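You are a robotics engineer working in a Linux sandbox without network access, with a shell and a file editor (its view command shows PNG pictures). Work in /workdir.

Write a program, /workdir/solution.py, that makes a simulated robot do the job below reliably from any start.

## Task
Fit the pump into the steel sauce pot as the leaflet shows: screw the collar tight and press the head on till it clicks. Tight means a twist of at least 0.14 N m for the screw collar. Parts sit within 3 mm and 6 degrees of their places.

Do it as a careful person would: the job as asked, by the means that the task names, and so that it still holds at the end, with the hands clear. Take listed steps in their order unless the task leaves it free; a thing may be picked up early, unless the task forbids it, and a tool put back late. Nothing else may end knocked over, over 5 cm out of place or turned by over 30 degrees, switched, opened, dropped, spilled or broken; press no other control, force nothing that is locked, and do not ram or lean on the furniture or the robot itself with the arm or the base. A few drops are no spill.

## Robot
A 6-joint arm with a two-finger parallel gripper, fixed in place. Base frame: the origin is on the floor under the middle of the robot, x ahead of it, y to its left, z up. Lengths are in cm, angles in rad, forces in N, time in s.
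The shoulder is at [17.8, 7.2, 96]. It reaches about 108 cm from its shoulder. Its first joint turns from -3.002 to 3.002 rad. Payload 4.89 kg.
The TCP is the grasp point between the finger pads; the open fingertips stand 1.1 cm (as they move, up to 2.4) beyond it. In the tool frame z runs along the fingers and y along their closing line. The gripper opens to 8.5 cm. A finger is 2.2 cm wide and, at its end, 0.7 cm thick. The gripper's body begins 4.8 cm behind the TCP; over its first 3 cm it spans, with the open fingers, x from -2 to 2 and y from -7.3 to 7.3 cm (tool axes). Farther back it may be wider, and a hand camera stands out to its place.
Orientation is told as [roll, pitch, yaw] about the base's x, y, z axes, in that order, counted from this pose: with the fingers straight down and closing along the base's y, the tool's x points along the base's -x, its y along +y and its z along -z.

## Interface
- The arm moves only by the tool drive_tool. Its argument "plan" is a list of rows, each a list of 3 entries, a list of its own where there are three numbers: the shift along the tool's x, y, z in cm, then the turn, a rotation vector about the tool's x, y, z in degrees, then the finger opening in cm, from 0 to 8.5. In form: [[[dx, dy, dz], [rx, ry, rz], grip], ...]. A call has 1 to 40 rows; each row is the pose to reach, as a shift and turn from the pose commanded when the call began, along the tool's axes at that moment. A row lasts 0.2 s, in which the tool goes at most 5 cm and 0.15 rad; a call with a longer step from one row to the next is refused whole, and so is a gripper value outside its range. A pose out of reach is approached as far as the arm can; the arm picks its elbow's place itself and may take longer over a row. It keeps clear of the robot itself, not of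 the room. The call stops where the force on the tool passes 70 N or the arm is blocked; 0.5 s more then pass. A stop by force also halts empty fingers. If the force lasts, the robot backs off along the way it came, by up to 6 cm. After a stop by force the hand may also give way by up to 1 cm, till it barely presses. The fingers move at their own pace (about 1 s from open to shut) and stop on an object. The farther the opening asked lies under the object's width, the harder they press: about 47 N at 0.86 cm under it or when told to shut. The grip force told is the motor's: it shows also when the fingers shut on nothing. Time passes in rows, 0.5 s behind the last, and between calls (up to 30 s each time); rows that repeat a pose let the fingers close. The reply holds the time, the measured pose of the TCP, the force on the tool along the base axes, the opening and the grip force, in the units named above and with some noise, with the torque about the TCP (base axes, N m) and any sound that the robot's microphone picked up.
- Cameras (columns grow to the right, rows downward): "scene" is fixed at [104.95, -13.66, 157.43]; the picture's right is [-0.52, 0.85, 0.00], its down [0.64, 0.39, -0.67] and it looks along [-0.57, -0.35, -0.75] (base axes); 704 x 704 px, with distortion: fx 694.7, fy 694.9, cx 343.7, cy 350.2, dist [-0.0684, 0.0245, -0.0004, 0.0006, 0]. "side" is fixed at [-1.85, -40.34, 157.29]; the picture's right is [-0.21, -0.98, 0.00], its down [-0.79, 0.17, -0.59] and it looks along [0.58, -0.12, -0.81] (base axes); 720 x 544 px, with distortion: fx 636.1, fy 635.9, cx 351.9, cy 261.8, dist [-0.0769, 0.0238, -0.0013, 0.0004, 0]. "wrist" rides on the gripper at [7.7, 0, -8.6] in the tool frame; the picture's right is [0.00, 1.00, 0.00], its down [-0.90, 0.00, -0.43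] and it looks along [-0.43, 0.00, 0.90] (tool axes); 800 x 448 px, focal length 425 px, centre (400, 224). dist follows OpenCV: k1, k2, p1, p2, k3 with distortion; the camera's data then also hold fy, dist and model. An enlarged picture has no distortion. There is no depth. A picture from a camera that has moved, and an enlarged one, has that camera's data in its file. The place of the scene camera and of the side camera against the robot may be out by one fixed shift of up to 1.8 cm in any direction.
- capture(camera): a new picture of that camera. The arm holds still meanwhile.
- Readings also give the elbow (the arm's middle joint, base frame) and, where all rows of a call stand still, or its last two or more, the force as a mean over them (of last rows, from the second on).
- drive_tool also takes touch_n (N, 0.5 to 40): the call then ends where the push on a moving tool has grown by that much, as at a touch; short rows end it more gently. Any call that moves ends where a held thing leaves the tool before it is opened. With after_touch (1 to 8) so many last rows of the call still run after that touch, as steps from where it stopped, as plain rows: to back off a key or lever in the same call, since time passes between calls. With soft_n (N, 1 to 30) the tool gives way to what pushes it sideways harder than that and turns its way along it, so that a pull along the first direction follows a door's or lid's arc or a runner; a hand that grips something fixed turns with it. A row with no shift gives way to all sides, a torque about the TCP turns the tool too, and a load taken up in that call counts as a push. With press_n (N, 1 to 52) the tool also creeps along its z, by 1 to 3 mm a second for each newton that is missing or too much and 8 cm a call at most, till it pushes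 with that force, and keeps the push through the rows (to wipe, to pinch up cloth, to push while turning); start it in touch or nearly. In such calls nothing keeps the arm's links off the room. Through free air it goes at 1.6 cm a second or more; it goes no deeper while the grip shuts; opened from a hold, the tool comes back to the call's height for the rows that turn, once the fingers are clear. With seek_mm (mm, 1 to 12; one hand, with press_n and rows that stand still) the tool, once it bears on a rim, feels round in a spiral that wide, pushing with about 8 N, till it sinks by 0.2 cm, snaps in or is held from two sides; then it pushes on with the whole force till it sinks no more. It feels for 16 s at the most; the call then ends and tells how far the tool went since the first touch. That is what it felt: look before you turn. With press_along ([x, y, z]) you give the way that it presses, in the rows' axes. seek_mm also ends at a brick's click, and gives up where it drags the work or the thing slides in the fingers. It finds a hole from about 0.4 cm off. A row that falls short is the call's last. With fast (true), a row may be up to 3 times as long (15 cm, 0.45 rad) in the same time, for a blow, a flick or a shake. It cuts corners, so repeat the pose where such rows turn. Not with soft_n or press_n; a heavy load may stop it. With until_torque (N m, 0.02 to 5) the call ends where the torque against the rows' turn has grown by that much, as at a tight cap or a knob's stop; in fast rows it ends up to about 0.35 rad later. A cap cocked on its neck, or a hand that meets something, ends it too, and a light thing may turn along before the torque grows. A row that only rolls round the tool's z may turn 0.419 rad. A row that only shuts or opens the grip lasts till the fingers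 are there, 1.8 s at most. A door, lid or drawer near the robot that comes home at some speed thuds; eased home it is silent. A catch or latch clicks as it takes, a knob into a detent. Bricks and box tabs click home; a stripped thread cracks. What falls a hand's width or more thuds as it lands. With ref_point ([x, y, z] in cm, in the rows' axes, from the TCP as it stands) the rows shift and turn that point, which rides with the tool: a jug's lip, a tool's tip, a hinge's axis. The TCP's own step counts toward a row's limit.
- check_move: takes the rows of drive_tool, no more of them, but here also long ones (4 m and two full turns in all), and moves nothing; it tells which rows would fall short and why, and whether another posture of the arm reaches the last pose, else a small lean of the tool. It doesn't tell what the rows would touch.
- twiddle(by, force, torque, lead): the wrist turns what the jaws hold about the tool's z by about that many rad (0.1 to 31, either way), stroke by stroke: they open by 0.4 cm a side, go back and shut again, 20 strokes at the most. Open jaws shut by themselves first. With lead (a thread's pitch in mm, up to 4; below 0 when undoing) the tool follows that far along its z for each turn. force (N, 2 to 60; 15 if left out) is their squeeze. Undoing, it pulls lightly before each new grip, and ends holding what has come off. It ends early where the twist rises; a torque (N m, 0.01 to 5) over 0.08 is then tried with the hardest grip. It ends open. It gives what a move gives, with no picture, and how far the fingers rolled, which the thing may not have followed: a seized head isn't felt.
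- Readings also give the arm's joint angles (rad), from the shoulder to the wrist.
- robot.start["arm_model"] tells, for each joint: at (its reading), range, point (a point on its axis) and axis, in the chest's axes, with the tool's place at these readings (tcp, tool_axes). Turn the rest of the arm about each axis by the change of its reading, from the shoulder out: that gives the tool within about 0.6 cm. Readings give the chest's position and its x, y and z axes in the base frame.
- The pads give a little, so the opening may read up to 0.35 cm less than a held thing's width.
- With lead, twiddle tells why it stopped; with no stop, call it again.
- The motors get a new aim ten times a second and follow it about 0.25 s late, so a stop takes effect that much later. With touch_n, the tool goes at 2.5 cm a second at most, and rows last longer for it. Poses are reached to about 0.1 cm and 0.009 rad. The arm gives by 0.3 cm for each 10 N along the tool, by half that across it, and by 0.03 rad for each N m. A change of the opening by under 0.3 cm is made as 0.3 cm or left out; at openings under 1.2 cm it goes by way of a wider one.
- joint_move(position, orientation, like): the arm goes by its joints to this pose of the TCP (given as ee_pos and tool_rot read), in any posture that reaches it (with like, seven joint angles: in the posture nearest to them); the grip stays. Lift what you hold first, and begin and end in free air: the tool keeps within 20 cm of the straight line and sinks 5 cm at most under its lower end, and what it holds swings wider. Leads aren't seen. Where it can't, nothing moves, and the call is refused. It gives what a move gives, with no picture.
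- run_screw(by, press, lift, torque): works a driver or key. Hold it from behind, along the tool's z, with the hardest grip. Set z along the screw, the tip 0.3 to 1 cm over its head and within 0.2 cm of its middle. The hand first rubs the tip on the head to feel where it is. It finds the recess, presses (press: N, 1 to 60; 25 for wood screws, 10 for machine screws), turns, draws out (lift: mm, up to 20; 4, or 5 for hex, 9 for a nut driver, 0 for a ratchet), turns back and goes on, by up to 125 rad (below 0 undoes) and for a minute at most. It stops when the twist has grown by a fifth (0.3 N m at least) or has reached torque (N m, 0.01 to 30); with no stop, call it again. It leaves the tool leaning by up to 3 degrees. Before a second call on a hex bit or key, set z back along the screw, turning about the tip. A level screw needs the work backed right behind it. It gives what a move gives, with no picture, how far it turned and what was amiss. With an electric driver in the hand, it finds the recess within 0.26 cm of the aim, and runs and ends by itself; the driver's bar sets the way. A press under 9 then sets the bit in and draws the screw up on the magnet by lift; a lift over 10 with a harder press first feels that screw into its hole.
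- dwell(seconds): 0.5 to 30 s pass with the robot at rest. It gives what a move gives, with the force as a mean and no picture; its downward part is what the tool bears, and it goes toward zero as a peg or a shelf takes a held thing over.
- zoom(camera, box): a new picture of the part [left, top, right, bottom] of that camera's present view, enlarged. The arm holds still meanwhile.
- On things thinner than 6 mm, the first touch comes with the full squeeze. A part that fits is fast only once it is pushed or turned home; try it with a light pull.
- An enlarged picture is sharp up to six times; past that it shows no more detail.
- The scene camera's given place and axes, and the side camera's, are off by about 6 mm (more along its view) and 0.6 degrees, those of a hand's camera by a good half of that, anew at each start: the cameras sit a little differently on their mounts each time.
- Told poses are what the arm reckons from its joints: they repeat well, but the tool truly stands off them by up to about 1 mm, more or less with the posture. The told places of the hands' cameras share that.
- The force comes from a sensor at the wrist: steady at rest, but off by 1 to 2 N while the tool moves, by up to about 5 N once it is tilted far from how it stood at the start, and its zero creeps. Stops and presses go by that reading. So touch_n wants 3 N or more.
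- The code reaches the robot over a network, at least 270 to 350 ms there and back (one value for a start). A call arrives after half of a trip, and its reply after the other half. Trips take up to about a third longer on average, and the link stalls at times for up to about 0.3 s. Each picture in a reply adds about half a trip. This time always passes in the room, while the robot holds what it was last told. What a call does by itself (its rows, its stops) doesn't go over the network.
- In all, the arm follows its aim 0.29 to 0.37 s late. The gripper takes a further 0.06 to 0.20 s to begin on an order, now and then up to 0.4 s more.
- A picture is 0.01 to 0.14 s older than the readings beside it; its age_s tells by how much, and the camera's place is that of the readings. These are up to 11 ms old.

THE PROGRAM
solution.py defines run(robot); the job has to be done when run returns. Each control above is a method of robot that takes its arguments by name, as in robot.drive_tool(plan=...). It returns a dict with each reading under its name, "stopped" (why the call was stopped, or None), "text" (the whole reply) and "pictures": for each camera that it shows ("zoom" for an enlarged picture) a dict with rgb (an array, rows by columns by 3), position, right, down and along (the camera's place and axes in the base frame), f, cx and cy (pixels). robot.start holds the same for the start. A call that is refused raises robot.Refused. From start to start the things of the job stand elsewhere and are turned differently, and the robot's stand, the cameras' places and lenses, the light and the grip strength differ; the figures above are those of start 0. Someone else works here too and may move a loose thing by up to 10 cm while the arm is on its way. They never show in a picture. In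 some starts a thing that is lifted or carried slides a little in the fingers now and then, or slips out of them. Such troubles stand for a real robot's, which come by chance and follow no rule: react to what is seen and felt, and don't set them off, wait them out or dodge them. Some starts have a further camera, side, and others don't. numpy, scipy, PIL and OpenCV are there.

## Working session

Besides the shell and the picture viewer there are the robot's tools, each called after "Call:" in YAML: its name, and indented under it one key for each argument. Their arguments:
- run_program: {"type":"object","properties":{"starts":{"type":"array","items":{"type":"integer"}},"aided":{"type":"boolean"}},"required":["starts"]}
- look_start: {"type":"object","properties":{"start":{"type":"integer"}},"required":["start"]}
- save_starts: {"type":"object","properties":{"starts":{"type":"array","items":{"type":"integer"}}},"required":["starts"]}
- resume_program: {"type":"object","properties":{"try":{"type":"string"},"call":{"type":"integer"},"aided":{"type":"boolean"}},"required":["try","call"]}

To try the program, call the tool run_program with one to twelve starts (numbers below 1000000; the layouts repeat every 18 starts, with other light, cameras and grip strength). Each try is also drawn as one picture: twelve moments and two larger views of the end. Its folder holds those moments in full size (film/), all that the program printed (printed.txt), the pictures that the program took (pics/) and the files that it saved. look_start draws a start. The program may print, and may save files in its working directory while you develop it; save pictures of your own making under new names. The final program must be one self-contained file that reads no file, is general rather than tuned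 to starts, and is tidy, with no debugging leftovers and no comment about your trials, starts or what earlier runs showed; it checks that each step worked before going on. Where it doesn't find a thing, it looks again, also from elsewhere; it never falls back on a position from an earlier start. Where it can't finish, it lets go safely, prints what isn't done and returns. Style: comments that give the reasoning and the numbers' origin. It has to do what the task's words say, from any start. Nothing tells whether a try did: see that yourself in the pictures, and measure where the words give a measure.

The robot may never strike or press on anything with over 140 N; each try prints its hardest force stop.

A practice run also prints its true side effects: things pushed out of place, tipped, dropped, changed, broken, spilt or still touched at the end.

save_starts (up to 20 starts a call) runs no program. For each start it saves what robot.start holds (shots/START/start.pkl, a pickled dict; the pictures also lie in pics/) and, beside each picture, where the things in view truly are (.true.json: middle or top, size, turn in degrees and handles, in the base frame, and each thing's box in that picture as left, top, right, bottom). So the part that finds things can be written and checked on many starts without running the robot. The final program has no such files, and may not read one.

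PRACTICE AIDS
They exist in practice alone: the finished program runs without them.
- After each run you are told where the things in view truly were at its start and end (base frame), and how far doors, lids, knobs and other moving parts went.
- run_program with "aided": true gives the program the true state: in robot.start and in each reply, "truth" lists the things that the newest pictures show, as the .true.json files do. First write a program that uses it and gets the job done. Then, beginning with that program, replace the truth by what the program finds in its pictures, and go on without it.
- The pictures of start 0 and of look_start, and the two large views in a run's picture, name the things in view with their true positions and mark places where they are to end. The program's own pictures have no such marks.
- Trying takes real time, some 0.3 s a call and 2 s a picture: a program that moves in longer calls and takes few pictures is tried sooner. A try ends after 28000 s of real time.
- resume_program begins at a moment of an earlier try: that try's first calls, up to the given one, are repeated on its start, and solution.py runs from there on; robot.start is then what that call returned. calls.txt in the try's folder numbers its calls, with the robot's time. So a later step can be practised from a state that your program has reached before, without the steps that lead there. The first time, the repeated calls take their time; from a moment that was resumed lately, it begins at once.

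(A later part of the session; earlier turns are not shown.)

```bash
            # Most things lie flat on the table or the stand, which is surer than any picture.
            for rest, level in itertools.product(thing.rests, (0, PLATE_TOP)):
                flat = self.laid_flat(thing, fit.pose, rest, room.table + level)
                if flat is not None:
                    laid = Fit(thing, flat, views, LEVEL, others, reach=0.5)
                    if laid.quality > fit.quality - 0.06:
                        fit = laid
                        break
        if fit.quality > FOUND:
            thing.pose = fit.pose
        return fit.quality > FOUND

    @staticmethod
    def laid_flat(thing, pose, rest, level):
        """The pose turned into that rest on that level; None if it is far from it."""
        down = -rest[2, :3]
        if thing.lathed:
            down = carry(spin(np.arctan2(-pose[2, 1], -pose[2, 0]) - np.arctan2(down[1], down[0])), down)
        centre = carry(pose, thing.middle)
        flat = shift(centre) @ aligning(pose[:3, :3] @ down, -UP) @ shift(-centre) @ pose
        lift = level - carry(flat, thing.corners)[:, 2].min()
        askew = angle_between(pose[:3, :3] @ down, -UP)
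        return raised(flat, lift) if abs(lift) < 0.4 and askew * thing.size < 0.35 else None

    def search_near(self, thing, place, views):
        """Candidates within 13 cm: someone may have moved it by 10."""
        return find(thing, views, self.room.table, lambda places: norm(places - place) < 13,
                    self.room.things(thing, self.room.stand))

    def examine(self, part, guess):
        """Measure a part from two sides, following it if it isn't where it was."""
        views = []
        for _ in range(4):
            centre = carry(guess, part.middle)
            views.append(self.look(part.landmarks(guess), 20 + part.size,
                                   self.anew(views[-1:], centre), [part]))
            found = self.search_near(part, centre, views[-2:]) or self.search_near(part, centre, views[-1:])
            if len(views) > 1 and any(self.measure(part, poses, views[-2:]) for _, poses in found[:2]):
                self.check_neighbours(part, views[-2:])
                return True
            if found:
                guess = found[0][1][0]
            elif len(views) > 1:
                break
        part.pose = None
        return False

    def check_neighbours(self, part, views):
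        """The fingers will pass close to what lies round the part, so measure that too."""
        room = self.room
        for thing in room.things(part, room.pot):
            in_view = all(view.read(view.free, view.pixels(thing.centre)) for view in views)
            if in_view and norm(thing.centre - part.centre) < thing.size + 14 and not getattr(thing, "fitted", False):
                if not self.measure(thing, [thing.pose], views):
                    any(self.measure(thing, poses, views)
                        for _, poses in self.search_near(thing, thing.centre, views)[:1])
        top = room.pot.pose[:3, 3] + POT_SHOULDER * UP
        if any(view.read(view.free, view.pixels(top + ring(POT_RADIUS, 0))).mean() > 0.8 for view in views):
            if not self.sight_pot(views[-1:]) and not self.sight_pot(views[:1]):
                self.refind_pot(views)

    def locate(self, part):
        """Where it was last, then the other likely places, then a new and a wider survey."""
        for effort in range(3):
            if effort:
                self.survey(wider=effort > 1)
            guesses = [] if part.pose is None else [part.pose]
            guesses += [lead for lead in part.leads if lead is not part.pose]
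            part.leads = []
            if any(self.examine(part, guess) for guess in guesses):
                return
        raise Setback(f"the {part.name} wasn't found")

    def sight_pot(self, views):
        """Measure the pot, if it is within about a centimetre of where it was."""
        room = self.room
        fit = Fit(room.pot, room.pot.pose, views, freedom((0.3, 0.3, 0)), room.things(room.pot))
        if fit.quality > FOUND - 0.1:
            room.place_pot(fit.pose)
        return fit.quality > FOUND - 0.1

    def refind_pot(self, views):
        """The pot has been moved: look for it in these views, then from high above."""
        room = self.room
        old = room.pot.pose
        for _ in range(3):
            for foot in find_pots(views, [room.table + POT_SHOULDER], old[:3, 3], 22)[:2]:
                room.place_pot(shift(foot))
                if self.sight_pot(views[-2:]):
                    return
            room.place_pot(old)
            top = old[:3, 3] + POT_SHOULDER * UP
            views = [self.look(top[None], 36, self.anew(views[-1:], top, 0.3), room.things())]
        raise Setback("the pot is gone from its place")

    def measure_label(self):
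        """The label's direction, from where it was last seen or else from other sides."""
        pot, views = self.room.pot, []
        for other_side in (0, 2.1, -2.1, 0, 0):
            foot = pot.pose[:3, 3]
            azimuth = self.label + other_side
            wall = foot + (POT_RADIUS + 0.3) * heading(azimuth + np.array([-0.6, 0, 0.6])) + 6.5 * UP
            views.append(self.look(wall, 25, self.from_side(azimuth, 0.9)))
            if not self.sight_pot(views[-1:]):
                self.refind_pot(views[-1:])
                views = views[-1:]
            azimuth, sure = find_label(views, pot.pose[:3, 3])
            if sure or len(views) > 2:
                self.label = azimuth
            if sure:
                return
        raise Setback("the pot's label wasn't found")

E
cat > src/80_job.py <<'E'

# --------------------------------------------------------------------------------------
# The job.
# --------------------------------------------------------------------------------------

ATTEMPTS = 8
SQUEEZE = 0.9          # cm under a part's width: the full 47 N, and all parts are rigid
TIGHT = 0.14           # N m, as the task asks
HOLD_DOWN = 10.0       # N on the collar; without it the light pot turns along on the table
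MOST_PRESS = 55.0      # N; push fits take 45 N at most
SPOUT_TOLERANCE = np.radians(2.5)     # well inside the 6 degrees allowed


class Job:
    def __init__(self, robot):
        self.hand = Hand(robot)
        self.room = Room(self.hand)
        self.scout, self.planner = Scout(self.room, robot.start), Planner(self.room)
        self.barrel, self.spring, self.plunger, self.collar, self.head = self.room.parts
        self.steps = [("find the pot and the parts", self.scout.begin),
                      ("set the barrel into the pot", lambda: self.fit(self.barrel)),
                      ("drop the spring into the barrel", lambda: self.fit(self.spring)),
                      ("set the plunger on the spring", lambda: self.fit(self.plunger)),
                      ("put the collar on", lambda: self.fit(self.collar)),
                      ("screw the collar tight", self.tighten),
                      ("press the head on", lambda: self.fit(self.head)),
                      ("turn the spout over the label", self.aim_spout)]

    def do(self):
        for number, (_, step) in enumerate(self.steps):
            for _ in range(ATTEMPTS):
                try:
                    step()
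                    break
                except (Setback, self.hand.robot.Refused) as setback:
                    reason = setback
                    self.back_off()
            else:
                self.let_go()
                print(f"Not done ({reason}):", "; ".join(name for name, _ in self.steps[number:]))
                return
        self.withdraw()

    # ---- Taking and laying down ----

    def back_off(self):
        """Out of whatever the fingers are at; a held part stays held."""
        hand = self.hand
        try:
            if not hand.part:
                hand.fingers(max(hand.order, min(hand.opening + FINGER_PLAY + SQUEEZE, OPEN)))
            for goal in (raised(backed(hand.pose, 3), 2), backed(hand.pose, 3), raised(hand.pose, 3)):
                if np.isfinite(hand.arm.joints(goal)).all():
                    hand.line(goal)
                    break
        except (Setback, hand.robot.Refused):
            pass

    def let_go(self):
        hand = self.hand
        try:
            if hand.part:
                for pose in self.planner.layings(hand.part, hand.hold, hand.held_width)[:1]:
                    self.lay_down(pose)
            self.withdraw()
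        except (Setback, hand.robot.Refused):
            self.back_off()

    def withdraw(self):
        """Hands clear: up over everything on the table."""
        hand = self.hand
        if self.room.table is not None:
            azimuth, distance = hand.arm.out_from_shoulder(hand.pose[:3, 3])
            place = hand.arm.shoulder + min(distance, 50) * heading(azimuth)
            self.room.go(shift(np.r_[place[:2], self.room.table + 36]) @ spin(azimuth) @ DOWN)

    def close_on(self, part, width):
        """Shut the fingers; the pads' give makes a width read up to 0.35 cm less."""
        hand = self.hand
        hand.fingers(width - SQUEEZE)
        if not -0.4 < hand.opening - width < 0.25:
            raise Setback(f"the fingers didn't close on the {part.name}")

    def take(self, part, pose, grasp, width):
        hand, room = self.hand, self.room
        room.go(backed(pose @ grasp, STANDOFF), width + FINGER_PLAY)
        # It may have been moved while the arm was on its way.
        fit = Fit(part, pose, [hand.view()], freedom((0.15, 0.15, 0), (0, 0, 0.03 * (abs(pose[2, 2]) < 0.9 or not part.lathed))),
                  room.things(part), reach=0.6)
        if fit.quality < FOUND - 0.15:
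            raise Setback(f"the {part.name} isn't where it was")
        part.pose = fit.pose
        tool = part.pose @ grasp
        hand.land(backed(tool, STANDOFF - 1))
        if hand.feel(tool):
            raise Setback(f"the fingers met something beside the {part.name}")
        self.close_on(part, width)
        # The pads have centred it between them; in their plane it lies as it lay.
        off = (invert(hand.pose) @ tool)[:3, 3] * [1, 0, 1]
        hand.part, hand.hold, hand.held_width = part, shift(off) @ invert(grasp), hand.opening
        way_out = part.pose[:3, 2] * self.depth_in_pot(part) + LIFT * UP
        hand.line(shift(way_out) @ hand.pose, pace=1.5)

    def depth_in_pot(self, part):
        offset = (part.pose - self.room.pot.pose)[:3, 3]
        over_neck = norm((part.centre - self.room.pot.centre)[:2]) < 2.5 and part.pose[2, 2] > 0.8
        return max(part.entry - offset[2] - 2, 0) if over_neck else 0

    def lay_down(self, pose):
        hand = self.hand
        tool = pose @ invert(hand.hold)
        self.room.go(raised(tool, LIFT))
        hand.feel(raised(tool, -0.4), careful=[0.4])
        hand.release(hand.held_width + FINGER_PLAY)
        hand.line(backed(hand.pose, STANDOFF))

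    def fetch(self, part):
        """Get the part into the hand in a way that lets it be fitted, by a second or third
        grip where it lies badly."""
        hand, planner = self.hand, self.planner
        for _ in range(5):
            if not hand.part:
                if part.pose is None or not self.depth_in_pot(part):
                    self.scout.locate(part)
                pick = planner.direct_pick(part, part.pose) or planner.shifting_pick(part)
                if pick is None:
                    raise Setback(f"there is no room to take the {part.name}")
                self.take(part, *pick)
            if planner.insertion(part, hand.hold, hand.held_width) is not None:
                return
            pose = planner.better_laying(part, hand.hold, hand.held_width)
            poses = planner.layings(part, hand.hold, hand.held_width) if pose is None else [pose]
            if not poses:
                raise Setback(f"there is no room to lay the {part.name} down")
            self.lay_down(poses[0])
        raise Setback(f"the {part.name} couldn't be taken the right way")

    # ---- Fitting ----

    def fit(self, part):
        """One attempt to bring a part to its place, from whatever state it is in."""
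        if part is self.head and not self.hand.part:
            self.scout.measure_label()
        self.fetch(part)
        self.insert(part)
        if part is self.head:
            self.press_head()
        self.hand.release(self.hand.held_width + FINGER_PLAY)
        self.hand.line(backed(self.hand.pose, STANDOFF))
        self.confirm(part)

    def measure_hold(self):
        """A part can slide and tip between the pads, but not leave their middle plane."""
        hand, part = self.hand, self.hand.part
        pose = hand.pose @ hand.hold
        view = hand.view(carry(pose, part.middle), part.size + 1.5)
        free = freedom((0.25, 0.02, 0.35), (0.01, 0.08, 0.01 if part.lathed else 0.03), hand.pose[:3, :3])
        pads = carry(hand.pose, [0, 0, fingertip(hand.held_width) - 1])
        fit = Fit(part, pose, [view], free, pivot=pads, held=True)
        if fit.quality > FOUND - 0.15:
            hand.hold = invert(hand.pose) @ fit.pose

    def aim_point(self, part, view):
        """Where the opening or the stem's end is that the part has to meet."""
        room = self.room
        if part is self.barrel:
            return room.pot.pose[:3, 3] + NECK_TOP * UP
        guide, top, tip = ((self.barrel, 11.2, 0) if part in (self.spring, self.plunger)
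                           else (self.plunger, 6.58, 0.025))
        fit = Fit(guide, guide.pose, [view], freedom((0.1, 0.1, 0), (tip, tip, 0)), room.things(guide), reach=0.4)
        if fit.quality > FOUND - 0.15:
            guide.pose = fit.pose
        return carry(guide.pose, top * UP)

    def sight(self, part, yaw):
        """From just beside the way in, measure the pot and the part in the fingers."""
        hand, room, scout = self.hand, self.room, self.scout
        for _ in range(3):
            foot = room.pot.pose[:3, 3]
            hover = shift(foot + (part.entry + 1) * UP) @ spin(yaw) @ invert(hand.hold)
            joints = hand.arm.joints(hover)

            def cost(tools, directions):
                """Near the way in, and with bare table behind the held part."""
                cameras, ends = carry(tools, hand.eye.mount[:3, 3]), carry(tools, hand.hold[:3, 3])
                rays = (ends - cameras) / np.minimum((ends - cameras)[:, 2:], -1)
                behind = cameras + rays * (room.table - cameras[:, 2:])
                plain = np.min([room.clutter.distance(behind), room.clutter.table_inset(behind),
                                room.distance(behind, [room.pot])], 0)
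                return (1.5 * norm(hand.arm.joints(tools) - joints) + ramp(-plain, -4, 0)
                        + 3 * ramp(angle_between(directions, UP), 0.6, 1.0))

            view = scout.look((foot + (POT_SHOULDER + part.entry) / 2 * UP)[None], 19, cost, room.things(),
                              yaw=np.arctan2(hover[0, 1], hover[1, 1]) * -1)
            if scout.sight_pot([view]):
                self.measure_hold()
                return self.aim_point(part, view)
            scout.refind_pot([view])
        raise Setback("the pot can't be measured")

    def insert(self, part):
        """Lower the held part into its place by touch. Where it stops short, measure anew
        and try a millimetre to one side."""
        hand, room, planner = self.hand, self.room, self.planner
        yaw = self.scout.label if part is self.head else None
        for aside in [np.zeros(3)] * 2 + list(0.13 * heading(circle_steps(4))):
            for measured in (False, True):
                yaw = planner.insertion(part, hand.hold, hand.held_width, yaw)
                if yaw is None:
                    raise Setback(f"the {part.name} has slid too far in the fingers")
                if not measured:
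                    aim = self.sight(part, yaw) + aside
            low = planner.release_height(part, hand.hold, hand.held_width)

            def tool_at(height, over):
                return shift(np.r_[over[:2], room.table + height]) @ spin(yaw) @ invert(hand.hold)

            hover = tool_at(part.entry + 0.8, aim)
            room.go(raised(hover, 0.6))
            hand.land(hover)
            # The collar's hole goes onto the stem first, and only then its skirt onto the neck.
            legs = [(part.narrows[0] - 0.7, aim)] if part is self.collar else []
            legs.append((low - (0 if part.landing is None else 0.6),
                         room.pot.pose[:3, 3] if part is self.collar else aim))
            touched = any(hand.feel(tool_at(end, over), [height - end for height in part.narrows + [low]])
                          for end, over in legs)
            height = (hand.pose @ hand.hold)[2, 3] - room.table
            if touched == (part.landing is not None) and abs(height - low) < 0.45:
                return
            hand.line(raised(hand.pose, part.entry + 1.4 - height), pace=1.5)
        raise Setback(f"the {part.name} doesn't go in")

    def press_head(self):
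        """The arm gives 0.3 cm for 10 N, so each step adds about 5 N. Stop at the click."""
        hand = self.hand
        hand.heard, rest = "", hand.force[2]
        for _ in range(24):
            step = shift(hand.pose[:3, :3].T @ (-0.16 * UP))
            hand.follow(np.array([hand.pose @ step] * 3))
            if hand.heard or hand.force[2] - rest > MOST_PRESS:
                break
        self.clicked = bool(hand.heard)
        hand.follow(np.array([raised(hand.pose, 0.03 * max(hand.force[2] - rest, 0))] * 2))

    def inspect(self, part, heights=(0,)):
        """The part's pose on the pot, from two sides; None if it isn't seen there."""
        room, scout, views = self.room, self.scout, []
        for _ in range(2):
            top = room.pot.pose[:3, 3] + (part.seat + part.corners[:, 2].max() - 1.5) * UP
            views.append(scout.look(top[None], 24, scout.anew(views, top, 0.75), room.things()))
            if not scout.sight_pot(views[-1:]):
                scout.refind_pot(views[-1:])
                views = views[-1:]
        seat = room.seat_of(part) @ spin(np.arctan2(part.pose[1, 0], part.pose[0, 0]))
        free = freedom((0.15, 0.15, 0.5), (0.08, 0.08, 0 if part.lathed else 0.15))
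        fit = max((Fit(part, raised(seat, height), views, free, room.things(part), pivot=top)
                   for height in heights), key=lambda fit: fit.weight)
        return fit.pose if fit.quality > FOUND - 0.1 else None

    def confirm(self, part):
        """See that the part, let go, sits as it should."""
        room = self.room
        if part is self.spring:
            part.pose = room.seat_of(part)
            mouth = carry(self.barrel.pose, 11.2 * UP)
            self.scout.look(mouth[None], 20, lambda _, directions: 8 * angle_between(directions, UP),
                            room.things(), radius=3)
        else:
            part.pose = self.inspect(part, (0, 1.5, 3))
            if part.pose is None:
                raise Setback(f"the {part.name} isn't on the pot")
            proud = part.pose[2, 3] - room.table - (part.landing if part is self.collar else part.seat)
            if proud > 0.3 or angle_between(part.pose[:3, 2], UP) > np.radians(5):
                raise Setback(f"the {part.name} doesn't sit right")
        part.fitted = True

    # ---- Turning ----

    def roll_range(self, place, opening):
        """The longest run of upright tool poses at this place, clockwise from above, that the
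        wrist and the surroundings allow."""
        hand, room = self.hand, self.room
        tools = shift(place) @ spin(-circle_steps(60)) @ DOWN
        rolls = hand.arm.joints(tools)[:, 5]
        tools = tools[np.argsort(rolls)][:np.isfinite(rolls).sum()]
        runs, _ = ndimage.label(room.clearance(tools, opening, (room.pot, *room.parts)) > 1)
        if not runs.any():
            raise Setback("there is no room to turn the hand over the pot")
        return tools[runs == np.bincount(runs[runs > 0]).argmax()][1:-1]

    def rolled(self, angle, pace):
        """Rows that roll the tool about its own axis from where it is."""
        count = int(abs(angle) / pace) + 1
        return self.hand.pose @ spin(angle * np.r_[np.arange(1, count + 1), count] / count)

    def tighten(self):
        """Screw the collar down in long strokes. The twist rises over the last 25 degrees, so
        0.1 N m ends the brisk part in time; the rest is turned slowly to twice what is asked."""
        hand, room, collar = self.hand, self.room, self.collar
        radius, _, _, reach = collar.grips[0]
        width, opening = 2 * radius, 2 * radius + 1.8
        pose = self.inspect(collar, (0.3,))
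        if pose is None:
            raise Setback("the collar isn't on the pot")
        place = np.r_[room.pot.pose[:2, 3], pose[2, 3] + reach + 0.2 + fingertip(width)]
        stroke = self.roll_range(place, opening)
        span = 2 * np.pi / 60 * (len(stroke) - 1)
        room.go(raised(stroke[0], STANDOFF + 1), opening)
        hand.land(raised(stroke[0], STANDOFF))
        if hand.feel(stroke[0]):
            raise Setback("the fingers met the collar")
        snug, twist = False, 0.0
        for _ in range(int(20 / span) + 3):     # the thread runs about 13 rad
            zero, left = hand.torque[2], span
            self.close_on(collar, width)
            while left > 0.1 and twist < 1.6 * TIGHT:
                roll = hand.joints[5]
                angle, pace, until = (min(left, 0.5), 0.025, 2 * TIGHT - twist) if snug else (left, 0.15, 0.1)
                stopped = not hand.follow(self.rolled(angle, pace), press_n=HOLD_DOWN, until_torque=until)
                left -= max(hand.joints[5] - roll, 0.02)
                snug, twist = snug or stopped, hand.torque[2] - zero
            hand.fingers(opening)
            if twist >= 1.6 * TIGHT:
                break
            hand.follow(self.rolled(left - span, 0.35))
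        hand.line(raised(hand.pose, STANDOFF + 1))
        pose = self.inspect(collar)
        if pose is None or twist < 1.6 * TIGHT or pose[2, 3] - room.table - collar.seat > 0.25:
            raise Setback("the collar isn't tight")
        collar.pose = pose

    def aim_spout(self):
        """The leaflet has the spout over the label. The head turns freely on its plunger."""
        hand, room, head = self.hand, self.room, self.head
        radius, _, _, reach = head.grips[0]
        self.scout.measure_label()
        for _ in range(4):
            off = wrap(np.arctan2(head.pose[1, 0], head.pose[0, 0]) - self.scout.label)
            if abs(off) < SPOUT_TOLERANCE:
                return
            place = carry(head.pose, (reach + fingertip(2 * radius)) * UP)
            stroke = self.roll_range(place, 2 * radius + FINGER_PLAY)
            stroke = stroke if off > 0 else stroke[::-1]
            # The pads must stand beside the spout, not on it.
            starts = np.flatnonzero(abs(stroke[:, :3, 0] @ head.pose[:3, 0]) > 0.75)
            if not len(starts):
                raise Setback("there is no room to turn the head")
            angle = np.sign(off) * min(abs(off), 2 * np.pi / 60 * (len(stroke) - 1 - starts[0]))
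            room.go(raised(stroke[starts[0]], STANDOFF), 2 * radius + FINGER_PLAY)
            if hand.feel(stroke[starts[0]]):
                raise Setback("the fingers met the head")
            self.close_on(head, 2 * radius)
            hand.follow(self.rolled(angle, 0.1))
            hand.fingers(2 * radius + FINGER_PLAY)
            hand.line(raised(hand.pose, STANDOFF))
            head.pose = head.pose @ spin(-angle)
            self.confirm(head)
            self.scout.measure_label()
        raise Setback("the spout doesn't stay over the label")


def run(robot):
    Job(robot).do()
E
cat > src/00_header.py <<'E'
"""Fits the pump into the sauce pot in the leaflet's order: barrel, spring, plunger, collar, head.

Everything is found and measured with the wrist camera, by laying each thing's known shape
onto the pictures. Each part is set in by touch and then looked at before the next is fetched.
Lengths are in cm, angles in rad, forces in N.
"""
E
cat > exp/dev.py <<'E'

# ======================= development hooks (not in the final program) =======================
import pickle, time, traceback
np.set_printoptions(precision=2, suppress=True, linewidth=200, legacy='1.25')
_log = open('log.txt', 'w'); _st = dict(clock=0, n=0, truth=None, depth=0, calls=0, job=None)
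def log(*a): print(f"[{_st['clock']:.0f}s c{_st['calls']}]" + ' ' * _st['depth'], *a, file=_log, flush=True)
def _short(v):
    if isinstance(v, Thing): return v.name
    if isinstance(v, np.ndarray) and v.shape == (4, 4): return f"<{v[:3,3]} tilt{np.degrees(angle_between(v[:3,2],UP)):.1f} yaw{np.degrees(np.arctan2(v[1,0],v[0,0])):.0f}>"
    if isinstance(v, (bool, np.bool_, int, str)) or v is None: return str(v)
    if isinstance(v, float): return f'{v:.2f}'
    if isinstance(v, np.ndarray) and v.size <= 3: return str(v)
    if isinstance(v, tuple) and len(v) < 4: return '(' + ','.join(map(_short, v)) + ')'
    return '.'
def _trace(cls, *names):
    for name in names:
        if not hasattr(cls, name): continue
        def make(f, name):
            def g(self, *a, **k):
                log('>', name, *map(_short, a)); _st['depth'] += 1; t = time.process_time()
                try:
                    r = f(self, *a, **k)
                    if r is not None or time.process_time() - t > 3: log('=', _short(r), f'cpu{time.process_time()-t:.0f}')
                    return r
                except Exception as e:
                    if not getattr(e, 'told', 0): e.told = 1; log('!!', repr(e)); print(f"{_st['clock']:.0f}s c{_st['calls']} {name}: {str(e)[:70]}")
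                    raise
                finally: _st['depth'] -= 1
            return g
        setattr(cls, name, make(getattr(cls, name), name))
_trace(Scout, 'begin', 'calibrate', 'take_stock', 'survey', 'examine', 'locate', 'refind_pot', 'measure_label', 'check_neighbours')
_trace(Job, 'fit', 'fetch', 'take', 'lay_down', 'insert', 'sight', 'press_head', 'inspect', 'confirm', 'tighten', 'aim_spout', 'back_off', 'let_go', 'measure_hold', 'spring_inside', 'thumb_press')
_trace(Planner, 'direct_pick', 'shifting_pick')
_fit = Fit.__init__
def _fit_init(self, thing, guess, views, free, *a, **k):
    _fit(self, thing, guess, views, free, *a, **k)
    mid = (thing.corners.max(0) + thing.corners.min(0)) / 2; err = ''
    for t in getattr(views[-1], 'truth', None) or []:
        if thing.name in t['name']: err = f"TRUE err {carry(self.pose, mid) - t['centre']} tilt {t['tilt']}"
    log(f'fit {thing.name} v{[v.n for v in views]} q{self.quality:.2f} w{self.weight:.0f}', _short(self.pose), 'moved', carry(self.pose, thing.middle) - carry(guess, thing.middle), err, ('lens ' + str(self.error[:3, 3]) + str(np.degrees(turn_of(self.error)))) if self.lens.size else '')
    _st.setdefault('fits', []).append(dict(name=thing.name, guess=guess, pose=self.pose, views=[v.n for v in views], free=free, q=self.quality, pivot=self.pivot, held=self.held, others=[(o.name, o.pose) for o in self.others]))
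Fit.__init__ = _fit_init
_find = find
def find(thing, views, *a):
    r = _find(thing, views, *a); log('find', thing.name, [v.n for v in views], [(round(float(s), 2), len(p), carry(p[0], thing.middle).round(1).tolist()) for s, p in r[:3]]); return r
_view = View.__init__
def _view_init(self, eye, picture, tool, opening, hidden=()):
    _view(self, eye, picture, tool, opening, hidden); _st['n'] += 1; self.n = _st['n']; self.truth = _st['truth']
    p = dict(picture, tool=tool, width=opening, truth=self.truth, hidden=hidden); p['rgb'] = cv2.imencode('.png', picture['rgb'])[1]
    pickle.dump(p, open(f'v{self.n:03d}.pkl', 'wb'))
View.__init__ = _view_init
class _Robot:
    def __init__(self, robot): self._r = robot; self.start = robot.start; self.Refused = robot.Refused
    def __getattr__(self, name):
        def call(**k):
            r = getattr(self._r, name)(**k); _st['calls'] += 1
            if 'pictures' in r and r['pictures']: _st['truth'] = r.get('truth')
            if 'clock' in r: _st['clock'] = r['clock']
            if name == 'drive_tool' and (len(k) > 1 or r['stopped'] or r.get('heard') or len(k['plan']) <= 3 and 'mean force' in r and abs(r['mean force'][2]) > 3):
                log('drive', len(k['plan']), {a: round(b, 2) for a, b in k.items() if a != 'plan'}, r['ee_pos'], 'F', r.get('mean force', r['ft_force']), 'Mz', r['ft_torque'][2], 'w', r['gripper_width'], 'q7', r['joint angles'][6], r.get('heard') or '', (r['stopped'] or '')[:90])
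            return r
        return call
def run(robot):
    job = _st['job'] = Job(_Robot(robot))
    try: job.do()
    except Exception: log(traceback.format_exc()); print(traceback.format_exc()[-500:])
    pickle.dump(dict(fits=_st.get('fits'), error=job.hand.eye.error, tone=job.hand.eye.table_tone, mount=job.hand.eye.told_mount, table=job.room.table), open('state.pkl', 'wb'))
    print(f"end {_st['clock']:.0f}s pics {_st['n']} cpu {time.process_time():.0f}")
E
cat > build.sh <<'E'
#!/bin/bash
# build.sh [final]
cd /workdir; cat src/*.py > solution.py
[ "$1" = final ] || cat exp/dev.py >> solution.py
python3 -m py_compile solution.py && wc -l solution.py
E
chmod +x build.sh; ./build.sh; python3 -m pyflakes solution.py 2>&1 | head; cd exp; python3 - <<'E'
from off import *
for p in make_parts():
    t=time.time(); g,w,s,m=grasps_of(p); print(p.name,len(g),round(time.time()-t,1),[(int(round(np.degrees(x))),int((abs(s-x)<1e-6).sum()//24),round(m[abs(s-x)<1e-6].max(),1)) for x in np.unique(s)])
E
```

```text
1975 solution.py
python3.13: No module named pyflakes
barrel 3984 0.3 [(0, 28, 1.2), (12, 14, 0.6), (25, 10, 0.3), (36, 12, 0.5), (45, 16, 0.7), (54, 14, 0.6), (70, 8, 0.5), (90, 12, 0.4), (110, 8, 0.0), (126, 10, -0.2), (135, 18, -0.3), (155, 12, -0.4), (180, 4, -0.8)]
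spring 6912 0.1 [(0, 28, 1.6), (12, 28, 1.2), (25, 28, 1.0), (36, 24, 0.8), (45, 22, 0.7), (54, 18, 0.7), (70, 16, 0.9), (90, 12, 0.7), (110, 16, 0.4), (126, 18, -0.1), (135, 22, -0.2), (155, 28, -0.4), (180, 28, -0.3)]
plunger 5616 0.2 [(0, 28, 1.6), (12, 28, 1.5), (25, 28, 1.3), (36, 24, 1.2), (45, 20, 1.1), (54, 16, 1.0), (70, 14, 0.9), (90, 12, 0.7), (110, 16, 0.4), (126, 10, -0.7), (135, 10, -0.8), (155, 14, -1.0), (180, 14, -0.9)]
collar 3552 0.1 [(0, 14, 1.6), (12, 14, 1.4), (25, 14, 1.2), (36, 12, 1.0), (45, 12, 0.9), (54, 10, 0.9), (70, 8, 0.9), (90, 6, 0.7), (110, 8, 0.4), (126, 10, 0.1), (135, 12, -0.0), (155, 14, -0.2), (180, 14, -0.3)]
head 2728 2.8 [(0, 8, 1.2), (12, 8, 1.1), (25, 11, 0.9), (36, 6, 0.6), (45, 4, 0.5), (54, 4, 0.4), (70, 4, 0.1), (90, 3, -0.3), (110, 6, 0.2), (126, 10, -0.1), (135, 11, -0.1), (155, 19, -0.2), (180, 14, -0.1)]
```

```bash
cd /workdir && cat build.sh && wc -l src/*.py exp/dev.py
```

```text
#!/bin/bash
# build.sh [final]
cd /workdir; cat src/*.py > solution.py
[ "$1" = final ] || cat exp/dev.py >> solution.py
python3 -m py_compile solution.py && wc -l solution.py
     6 src/00_header.py
   141 src/10_geometry.py
   160 src/20_things.py
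   434 src/30_vision.py
   183 src/40_arm.py
   197 src/50_room.py
   173 src/60_grasps.py
   250 src/70_scout.py
   363 src/80_job.py
    68 exp/dev.py
  1975 total
```

```bash
cd /workdir && cat src/00_header.py src/10_geometry.py src/20_things.py
```

```text
"""Fits the pump into the sauce pot in the leaflet's order: barrel, spring, plunger, collar, head.

Everything is found and measured with the wrist camera, by laying each thing's known shape
onto the pictures. Each part is set in by touch and then looked at before the next is fetched.
Lengths are in cm, angles in rad, forces in N.
"""
import functools
import itertools

import cv2
import numpy as np
from scipy import ndimage
from scipy.spatial.transform import Rotation

UP = np.array([0.0, 0.0, 1.0])


# --------------------------------------------------------------------------------------
# Geometry. A pose is a 4 x 4 matrix; most helpers also take stacks of them.
# --------------------------------------------------------------------------------------

def norm(vectors):
    return np.linalg.norm(vectors, axis=-1)


def unit(vectors):
    vectors = np.asarray(vectors, float)
    return vectors / np.maximum(norm(vectors), 1e-9)[..., None]


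def angle_between(a, b):
    return np.arccos(np.clip((unit(a) * unit(b)).sum(-1), -1, 1))


def wrap(angle):
    return (angle + np.pi) % (2 * np.pi) - np.pi


def heading(azimuth, slope=np.pi / 2):
    """Unit vector at this azimuth, `slope` away from straight up."""
    azimuth, slope = np.broadcast_arrays(azimuth, slope)
    return np.stack([np.cos(azimuth) * np.sin(slope), np.sin(azimuth) * np.sin(slope),
                     np.cos(slope)], -1)


def circle_steps(count):
    return np.linspace(0, 2 * np.pi, count, endpoint=False)


def frame(rotation=np.eye(3), origin=(0, 0, 0)):
    stack = np.broadcast_shapes(np.shape(rotation)[:-2], np.shape(origin)[:-1])
    pose = np.zeros(stack + (4, 4))
    pose[..., :3, :3], pose[..., :3, 3], pose[..., 3, 3] = rotation, origin, 1
    return pose


def frame_of_axes(y, z, origin):
    y, z = np.broadcast_arrays(y, z)
    return frame(np.stack([np.cross(y, z), y, z], -1), origin)


def shift(vector):
    return frame(origin=vector)


def turn(vector):
    return frame(Rotation.from_rotvec(np.array(vector, float)).as_matrix())


def spin(angle):
    return turn(np.multiply.outer(angle, UP))


def turn_of(pose):
    return Rotation.from_matrix(pose[..., :3, :3]).as_rotvec()


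def invert(pose):
    return np.linalg.inv(pose)


def carry(pose, points):
    """The points (n x 3, or one) as seen from outside the pose."""
    points = np.asarray(points, float)
    if points.ndim == 1:
        return pose[..., :3, :3] @ points + pose[..., :3, 3]
    return points @ np.swapaxes(pose[..., :3, :3], -1, -2) + pose[..., None, :3, 3]


def nudge(step, pivot):
    """Rigid motion: a turn by step[3:6] about the pivot and a shift by step[:3]."""
    return shift(pivot + step[:3]) @ turn(step[3:6]) @ shift(-pivot)


def aligning(start, end):
    """The shortest turn that lays one direction onto another."""
    axis = np.cross(start, end)
    if norm(axis) < 1e-6:
        axis = np.cross(start, [0.6, 0.8, 0.0])
    return turn(unit(axis) * angle_between(start, end))


def ring(radius, height, count=48):
    return radius * heading(circle_steps(count)) + height * UP


class Cone:
    """A cone's frustum (or a cylinder) between two points."""

    def __init__(self, colour, start, start_radius, end, end_radius):
        self.colour, self.start = colour, np.array(start, float)
        self.axis, self.length = unit(end - self.start), norm(end - self.start)
        self.radii = start_radius, end_radius
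        self.corners = carry(shift(self.start) @ aligning(UP, self.axis),
                             np.r_[ring(start_radius, 0), ring(end_radius, self.length)])

    def distance(self, points):
        offset = points - self.start
        along = offset @ self.axis
        across = np.sqrt(np.maximum((offset * offset).sum(-1) - along ** 2, 0))
        across -= np.interp(along, (0, self.length), self.radii)
        along = np.abs(along - self.length / 2) - self.length / 2
        return (np.hypot(np.maximum(across, 0), np.maximum(along, 0))
                + np.minimum(np.maximum(across, along), 0))


class Box:
    def __init__(self, colour, x, y, z):
        self.colour, self.spans = colour, np.sort([x, y, z])
        self.corners = np.array(list(itertools.product(*self.spans)))

    def distance(self, points):
        out = np.abs(points - self.spans.mean(1)) - np.ptp(self.spans, axis=1) / 2
        return norm(np.maximum(out, 0)) + np.minimum(out.max(-1), 0)

    def skin(self, spacing):
        """Points on the faces, at most `spacing` apart."""
        lines = [np.linspace(a, b, int(np.ceil((b - a) / spacing)) + 1) for a, b in self.spans]
        points = np.array(list(itertools.product(*lines)))
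        return points[self.distance(points) > -1e-6]


def lathe(colour, *profile, at=(0, 0)):
    """Cones stacked along z, from a profile of (height, radius)."""
    return [Cone(colour, (*at, z0), r0, (*at, z1), r1)
            for (z0, r0), (z1, r1) in zip(profile, profile[1:]) if z1 > z0]


# --------------------------------------------------------------------------------------
# The things. Sizes (cm) are measured from their outlines in enlarged pictures. Each has
# its origin in the middle of its lower end and its z up, as in the finished pump.
# --------------------------------------------------------------------------------------

NECK_TOP, NECK_BORE = 12.6, 1.45
POT_RADIUS, POT_SHOULDER = 5.47, 11.2
BARREL_TOP = NECK_TOP + 1.6
STEM_TOP = NECK_TOP + 5.78
PLATE_TOP = 1.0
LABEL_HALF_ANGLE, LABEL_HEIGHTS = 44, np.linspace(4.4, 8.5, 14)     # degrees; cm over the table


class Thing:
    """pieces: convex solids. rims: (radius, height, side) of circles that show as edges
    from above (side 1) or below (-1). rests: the directions, in its own frame, that can
    point down when it lies still. middle: the centre of its outline."""

    def __init__(self, name, pieces, middle, rests, rims=(), lathed=True):
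        self.name, self.pieces, self.rims, self.lathed = name, pieces, rims, lathed
        self.middle = np.array(middle, float)
        self.corners = np.concatenate([piece.corners for piece in pieces])
        self.size = norm(self.corners - self.middle).max()
        self.colours = sorted({piece.colour for piece in pieces})
        self.rests = [self.resting(down) for down in rests]
        self.pose = None

    def resting(self, down):
        """Its pose on the plane z = 0, with its middle over the origin."""
        pose = aligning(unit(down), -UP) @ shift(-self.middle)
        return shift(-UP * carry(pose, self.corners)[:, 2].min()) @ pose

    def hulls(self, pose, colour=None):
        return [carry(pose, piece.corners) for piece in self.pieces
                if colour in (None, piece.colour)]

    def distance(self, points, pose):
        local = carry(invert(pose), points)
        return np.min([piece.distance(local) for piece in self.pieces], 0)

    def landmarks(self, pose):
        """A few points spread over it, to aim the camera at."""
        return carry(pose, [self.middle] + [piece.corners.mean(0) for piece in self.pieces])

    @property
    def centre(self):
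        return carry(self.pose, self.middle)


class Part(Thing):
    """A pump part. On its way down into the pot, its origin passes these heights over the
    table: entry, where its lower end reaches what is there; narrows, where the fit gets
    close; landing, where it comes to bear (None if it has to be let fall); seat, at the end.
    grips: (radius, bottom, top, reach) of each straight stretch that the pads may take;
    they must not go down the part farther than `reach`."""

    def __init__(self, name, pieces, middle, rests, grips, entry, narrows, landing, seat, **more):
        super().__init__(name, pieces, middle, rests, **more)
        self.entry, self.narrows, self.landing, self.seat = entry, narrows, landing, seat
        self.grips, self.fitted, self.leads = grips, False, []


def lying(tilt, azimuth=0.0):
    """The down direction of a part whose axis is tilted so far from upright (degrees)."""
    return heading(np.radians(azimuth), np.radians(180 - tilt))


def make_pot():
    pieces = lathe("steel", (0, 5.98), (1.7, 5.98), (1.7, POT_RADIUS), (10.9, POT_RADIUS),
                   (POT_SHOULDER, 5.18), (POT_SHOULDER, 1.9), (NECK_TOP, 1.9))
    rims = [(POT_RADIUS, 10.9, 1), (5.18, POT_SHOULDER, 1), (NECK_BORE, NECK_TOP, 1)]
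    return Thing("pot", pieces, (0, 0, 6.3), [-UP], rims)


def make_stand():
    """The green drying stand is no part of the pump, but parts lie on it and beside it."""
    posts = [(-4.75, 1.4, 2.2), (-0.2, 0.5, 2.3), (4.95, 0.9, 4.5)]
    pieces = [Box("green", (-7.5, 7.5), (-4, 4), (0, PLATE_TOP))]
    for x, radius, top in posts:
        pieces += lathe("green", (PLATE_TOP, radius), (top, radius), at=(x, 0))
    return Thing("stand", pieces, (0, 0, 0.5), [-UP], lathed=False)


def make_parts():
    """The five parts in the leaflet's order. The seats follow from the sizes: the flange
    lies on the neck, the spring on the barrel's floor, the plunger on the spring."""
    barrel = Part(
        "barrel",
        lathe("white", (0, 0.4), (4, 0.4), (4.8, 1.275), (9.6, 1.275), (9.6, 1.75),
              (9.9, 1.75), (9.9, 1.275), (11.2, 1.275)),
        (0, 0, 6.5), [lying(84.4), UP], [(1.275, 9.9, 11.2, 10.12), (1.275, 4.8, 9.6, 5.5)],
        entry=NECK_TOP, narrows=[NECK_TOP - 4.7], landing=NECK_TOP - 9.6, seat=NECK_TOP - 9.6,
        rims=[(1.03, 11.2, 1)])
    spring = Part(
        "spring", lathe("wire", (0, 0.78), (3.6, 0.78)),
        (0, 0, 1.8), [-UP, lying(90)], [(0.78, 0, 3.6, 1.9), (0.78, 0, 3.6, 1.3)],
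        entry=BARREL_TOP, narrows=[BARREL_TOP], landing=None, seat=NECK_TOP - 4.4)
    plunger = Part(
        "plunger",
        lathe("red", (0, 0.75), (0.15, 0.9), (1.8, 0.9)) + lathe("white", (1.8, 0.5), (6.58, 0.5)),
        (0, 0, 2.6), [-UP, lying(94.8)], [(0.5, 1.8, 6.5, 4.0), (0.9, 0.15, 1.8, 0.3)],
        entry=BARREL_TOP, narrows=[BARREL_TOP], landing=NECK_TOP - 0.8, seat=NECK_TOP - 0.8)
    # The collar's hole meets the stem 3 cm after its skirt has; the thread is 0.6 cm deep.
    collar = Part(
        "collar", lathe("brown", (0, 2.45), (3.1, 2.45), (3.35, 2.24)),
        (0, 0, 1.7), [-UP, lying(90), UP], [(2.45, 0, 3.1, 1.2)],
        entry=STEM_TOP, narrows=[STEM_TOP - 3.0, NECK_TOP + 0.1], landing=NECK_TOP - 0.7,
        seat=NECK_TOP - 1.3, rims=[(0.57, 3.35, 1), (1.93, 0, -1)])
    spout = [Cone("brown", (1, 0, 1.95), 0.37, (5, 0, 1.84), 0.37),
             Cone("brown", (5, 0, 1.84), 0.37, (6.15, 0, 0.41), 0.37)]
    head = Part(
        "head",
        lathe("brown", (0, 1.24), (2.4, 1.24), (2.4, 1.88), (2.9, 1.88), (3.1, 1.67)) + spout,
        (0.7, 0, 1.9), [-UP, lying(75, 81), lying(75, -81), UP],
        [(1.88, 2.35, 2.95, 1.7), (1.24, 0, 2.35, 0.6)],
        entry=STEM_TOP, narrows=[], landing=STEM_TOP - 0.13, seat=STEM_TOP - 0.93, lathed=False)
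    return barrel, spring, plunger, collar, head


# --------------------------------------------------------------------------------------
# The hand's shape, in the tool frame: the data sheet's figures, completed from pictures.
# --------------------------------------------------------------------------------------

OPEN = 8.5
PAD_HALF_WIDTH, PAD_LENGTH, PAD_THICKNESS = 1.1, 3.75, 0.7


def fingertip(opening):
    """How far the tips stand beyond the TCP: they swing on 5.9 cm links (1.1 to 2.4 cm)."""
    return np.sqrt(5.9 ** 2 - (opening / 2 - 0.47) ** 2) - 3.45


def finger_boxes(opening):
    """Pad, the link behind it and the knuckle, for both fingers."""
    tip, inner = fingertip(opening), opening / 2
    root, outer = tip - PAD_LENGTH, inner + PAD_THICKNESS
    sizes = [(PAD_HALF_WIDTH, (inner, outer), (root, tip)),
             (0.75, (outer, outer + 0.65), (root, tip - 0.62)),
             (1.45, (inner, inner + 3.2), (root - 1.95, root))]
    return [Box(None, (-half, half), np.multiply(side, y), z)
            for half, y, z in sizes for side in (1, -1)]


def palm_boxes(opening):
    """Linkage, housing, camera and the bracket opposite the camera."""
    span = max(6.2, opening / 2 + 3.1)
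    return [Box(None, (-2, 2), (-span, span), (-9, -4.8)),
            Box(None, (-3.6, 3.6), (-4, 4), (-17, -9)),
            Box(None, (3.6, 9.8), (-2.5, 2.5), (-11.5, -8.2)),
            Box(None, (-5.4, -3), (-2.5, 2.5), (-12, -8.3))]


@functools.lru_cache(maxsize=None)
def hand_points(opening):
    """Points on the hand's skin: close together near the tips, where room is scarce."""
    fingers = finger_boxes(opening)
    return (np.concatenate([box.skin(0.75) for box in fingers[:4]]),
            np.concatenate([box.skin(2.2) for box in fingers[4:] + palm_boxes(opening)]))
```

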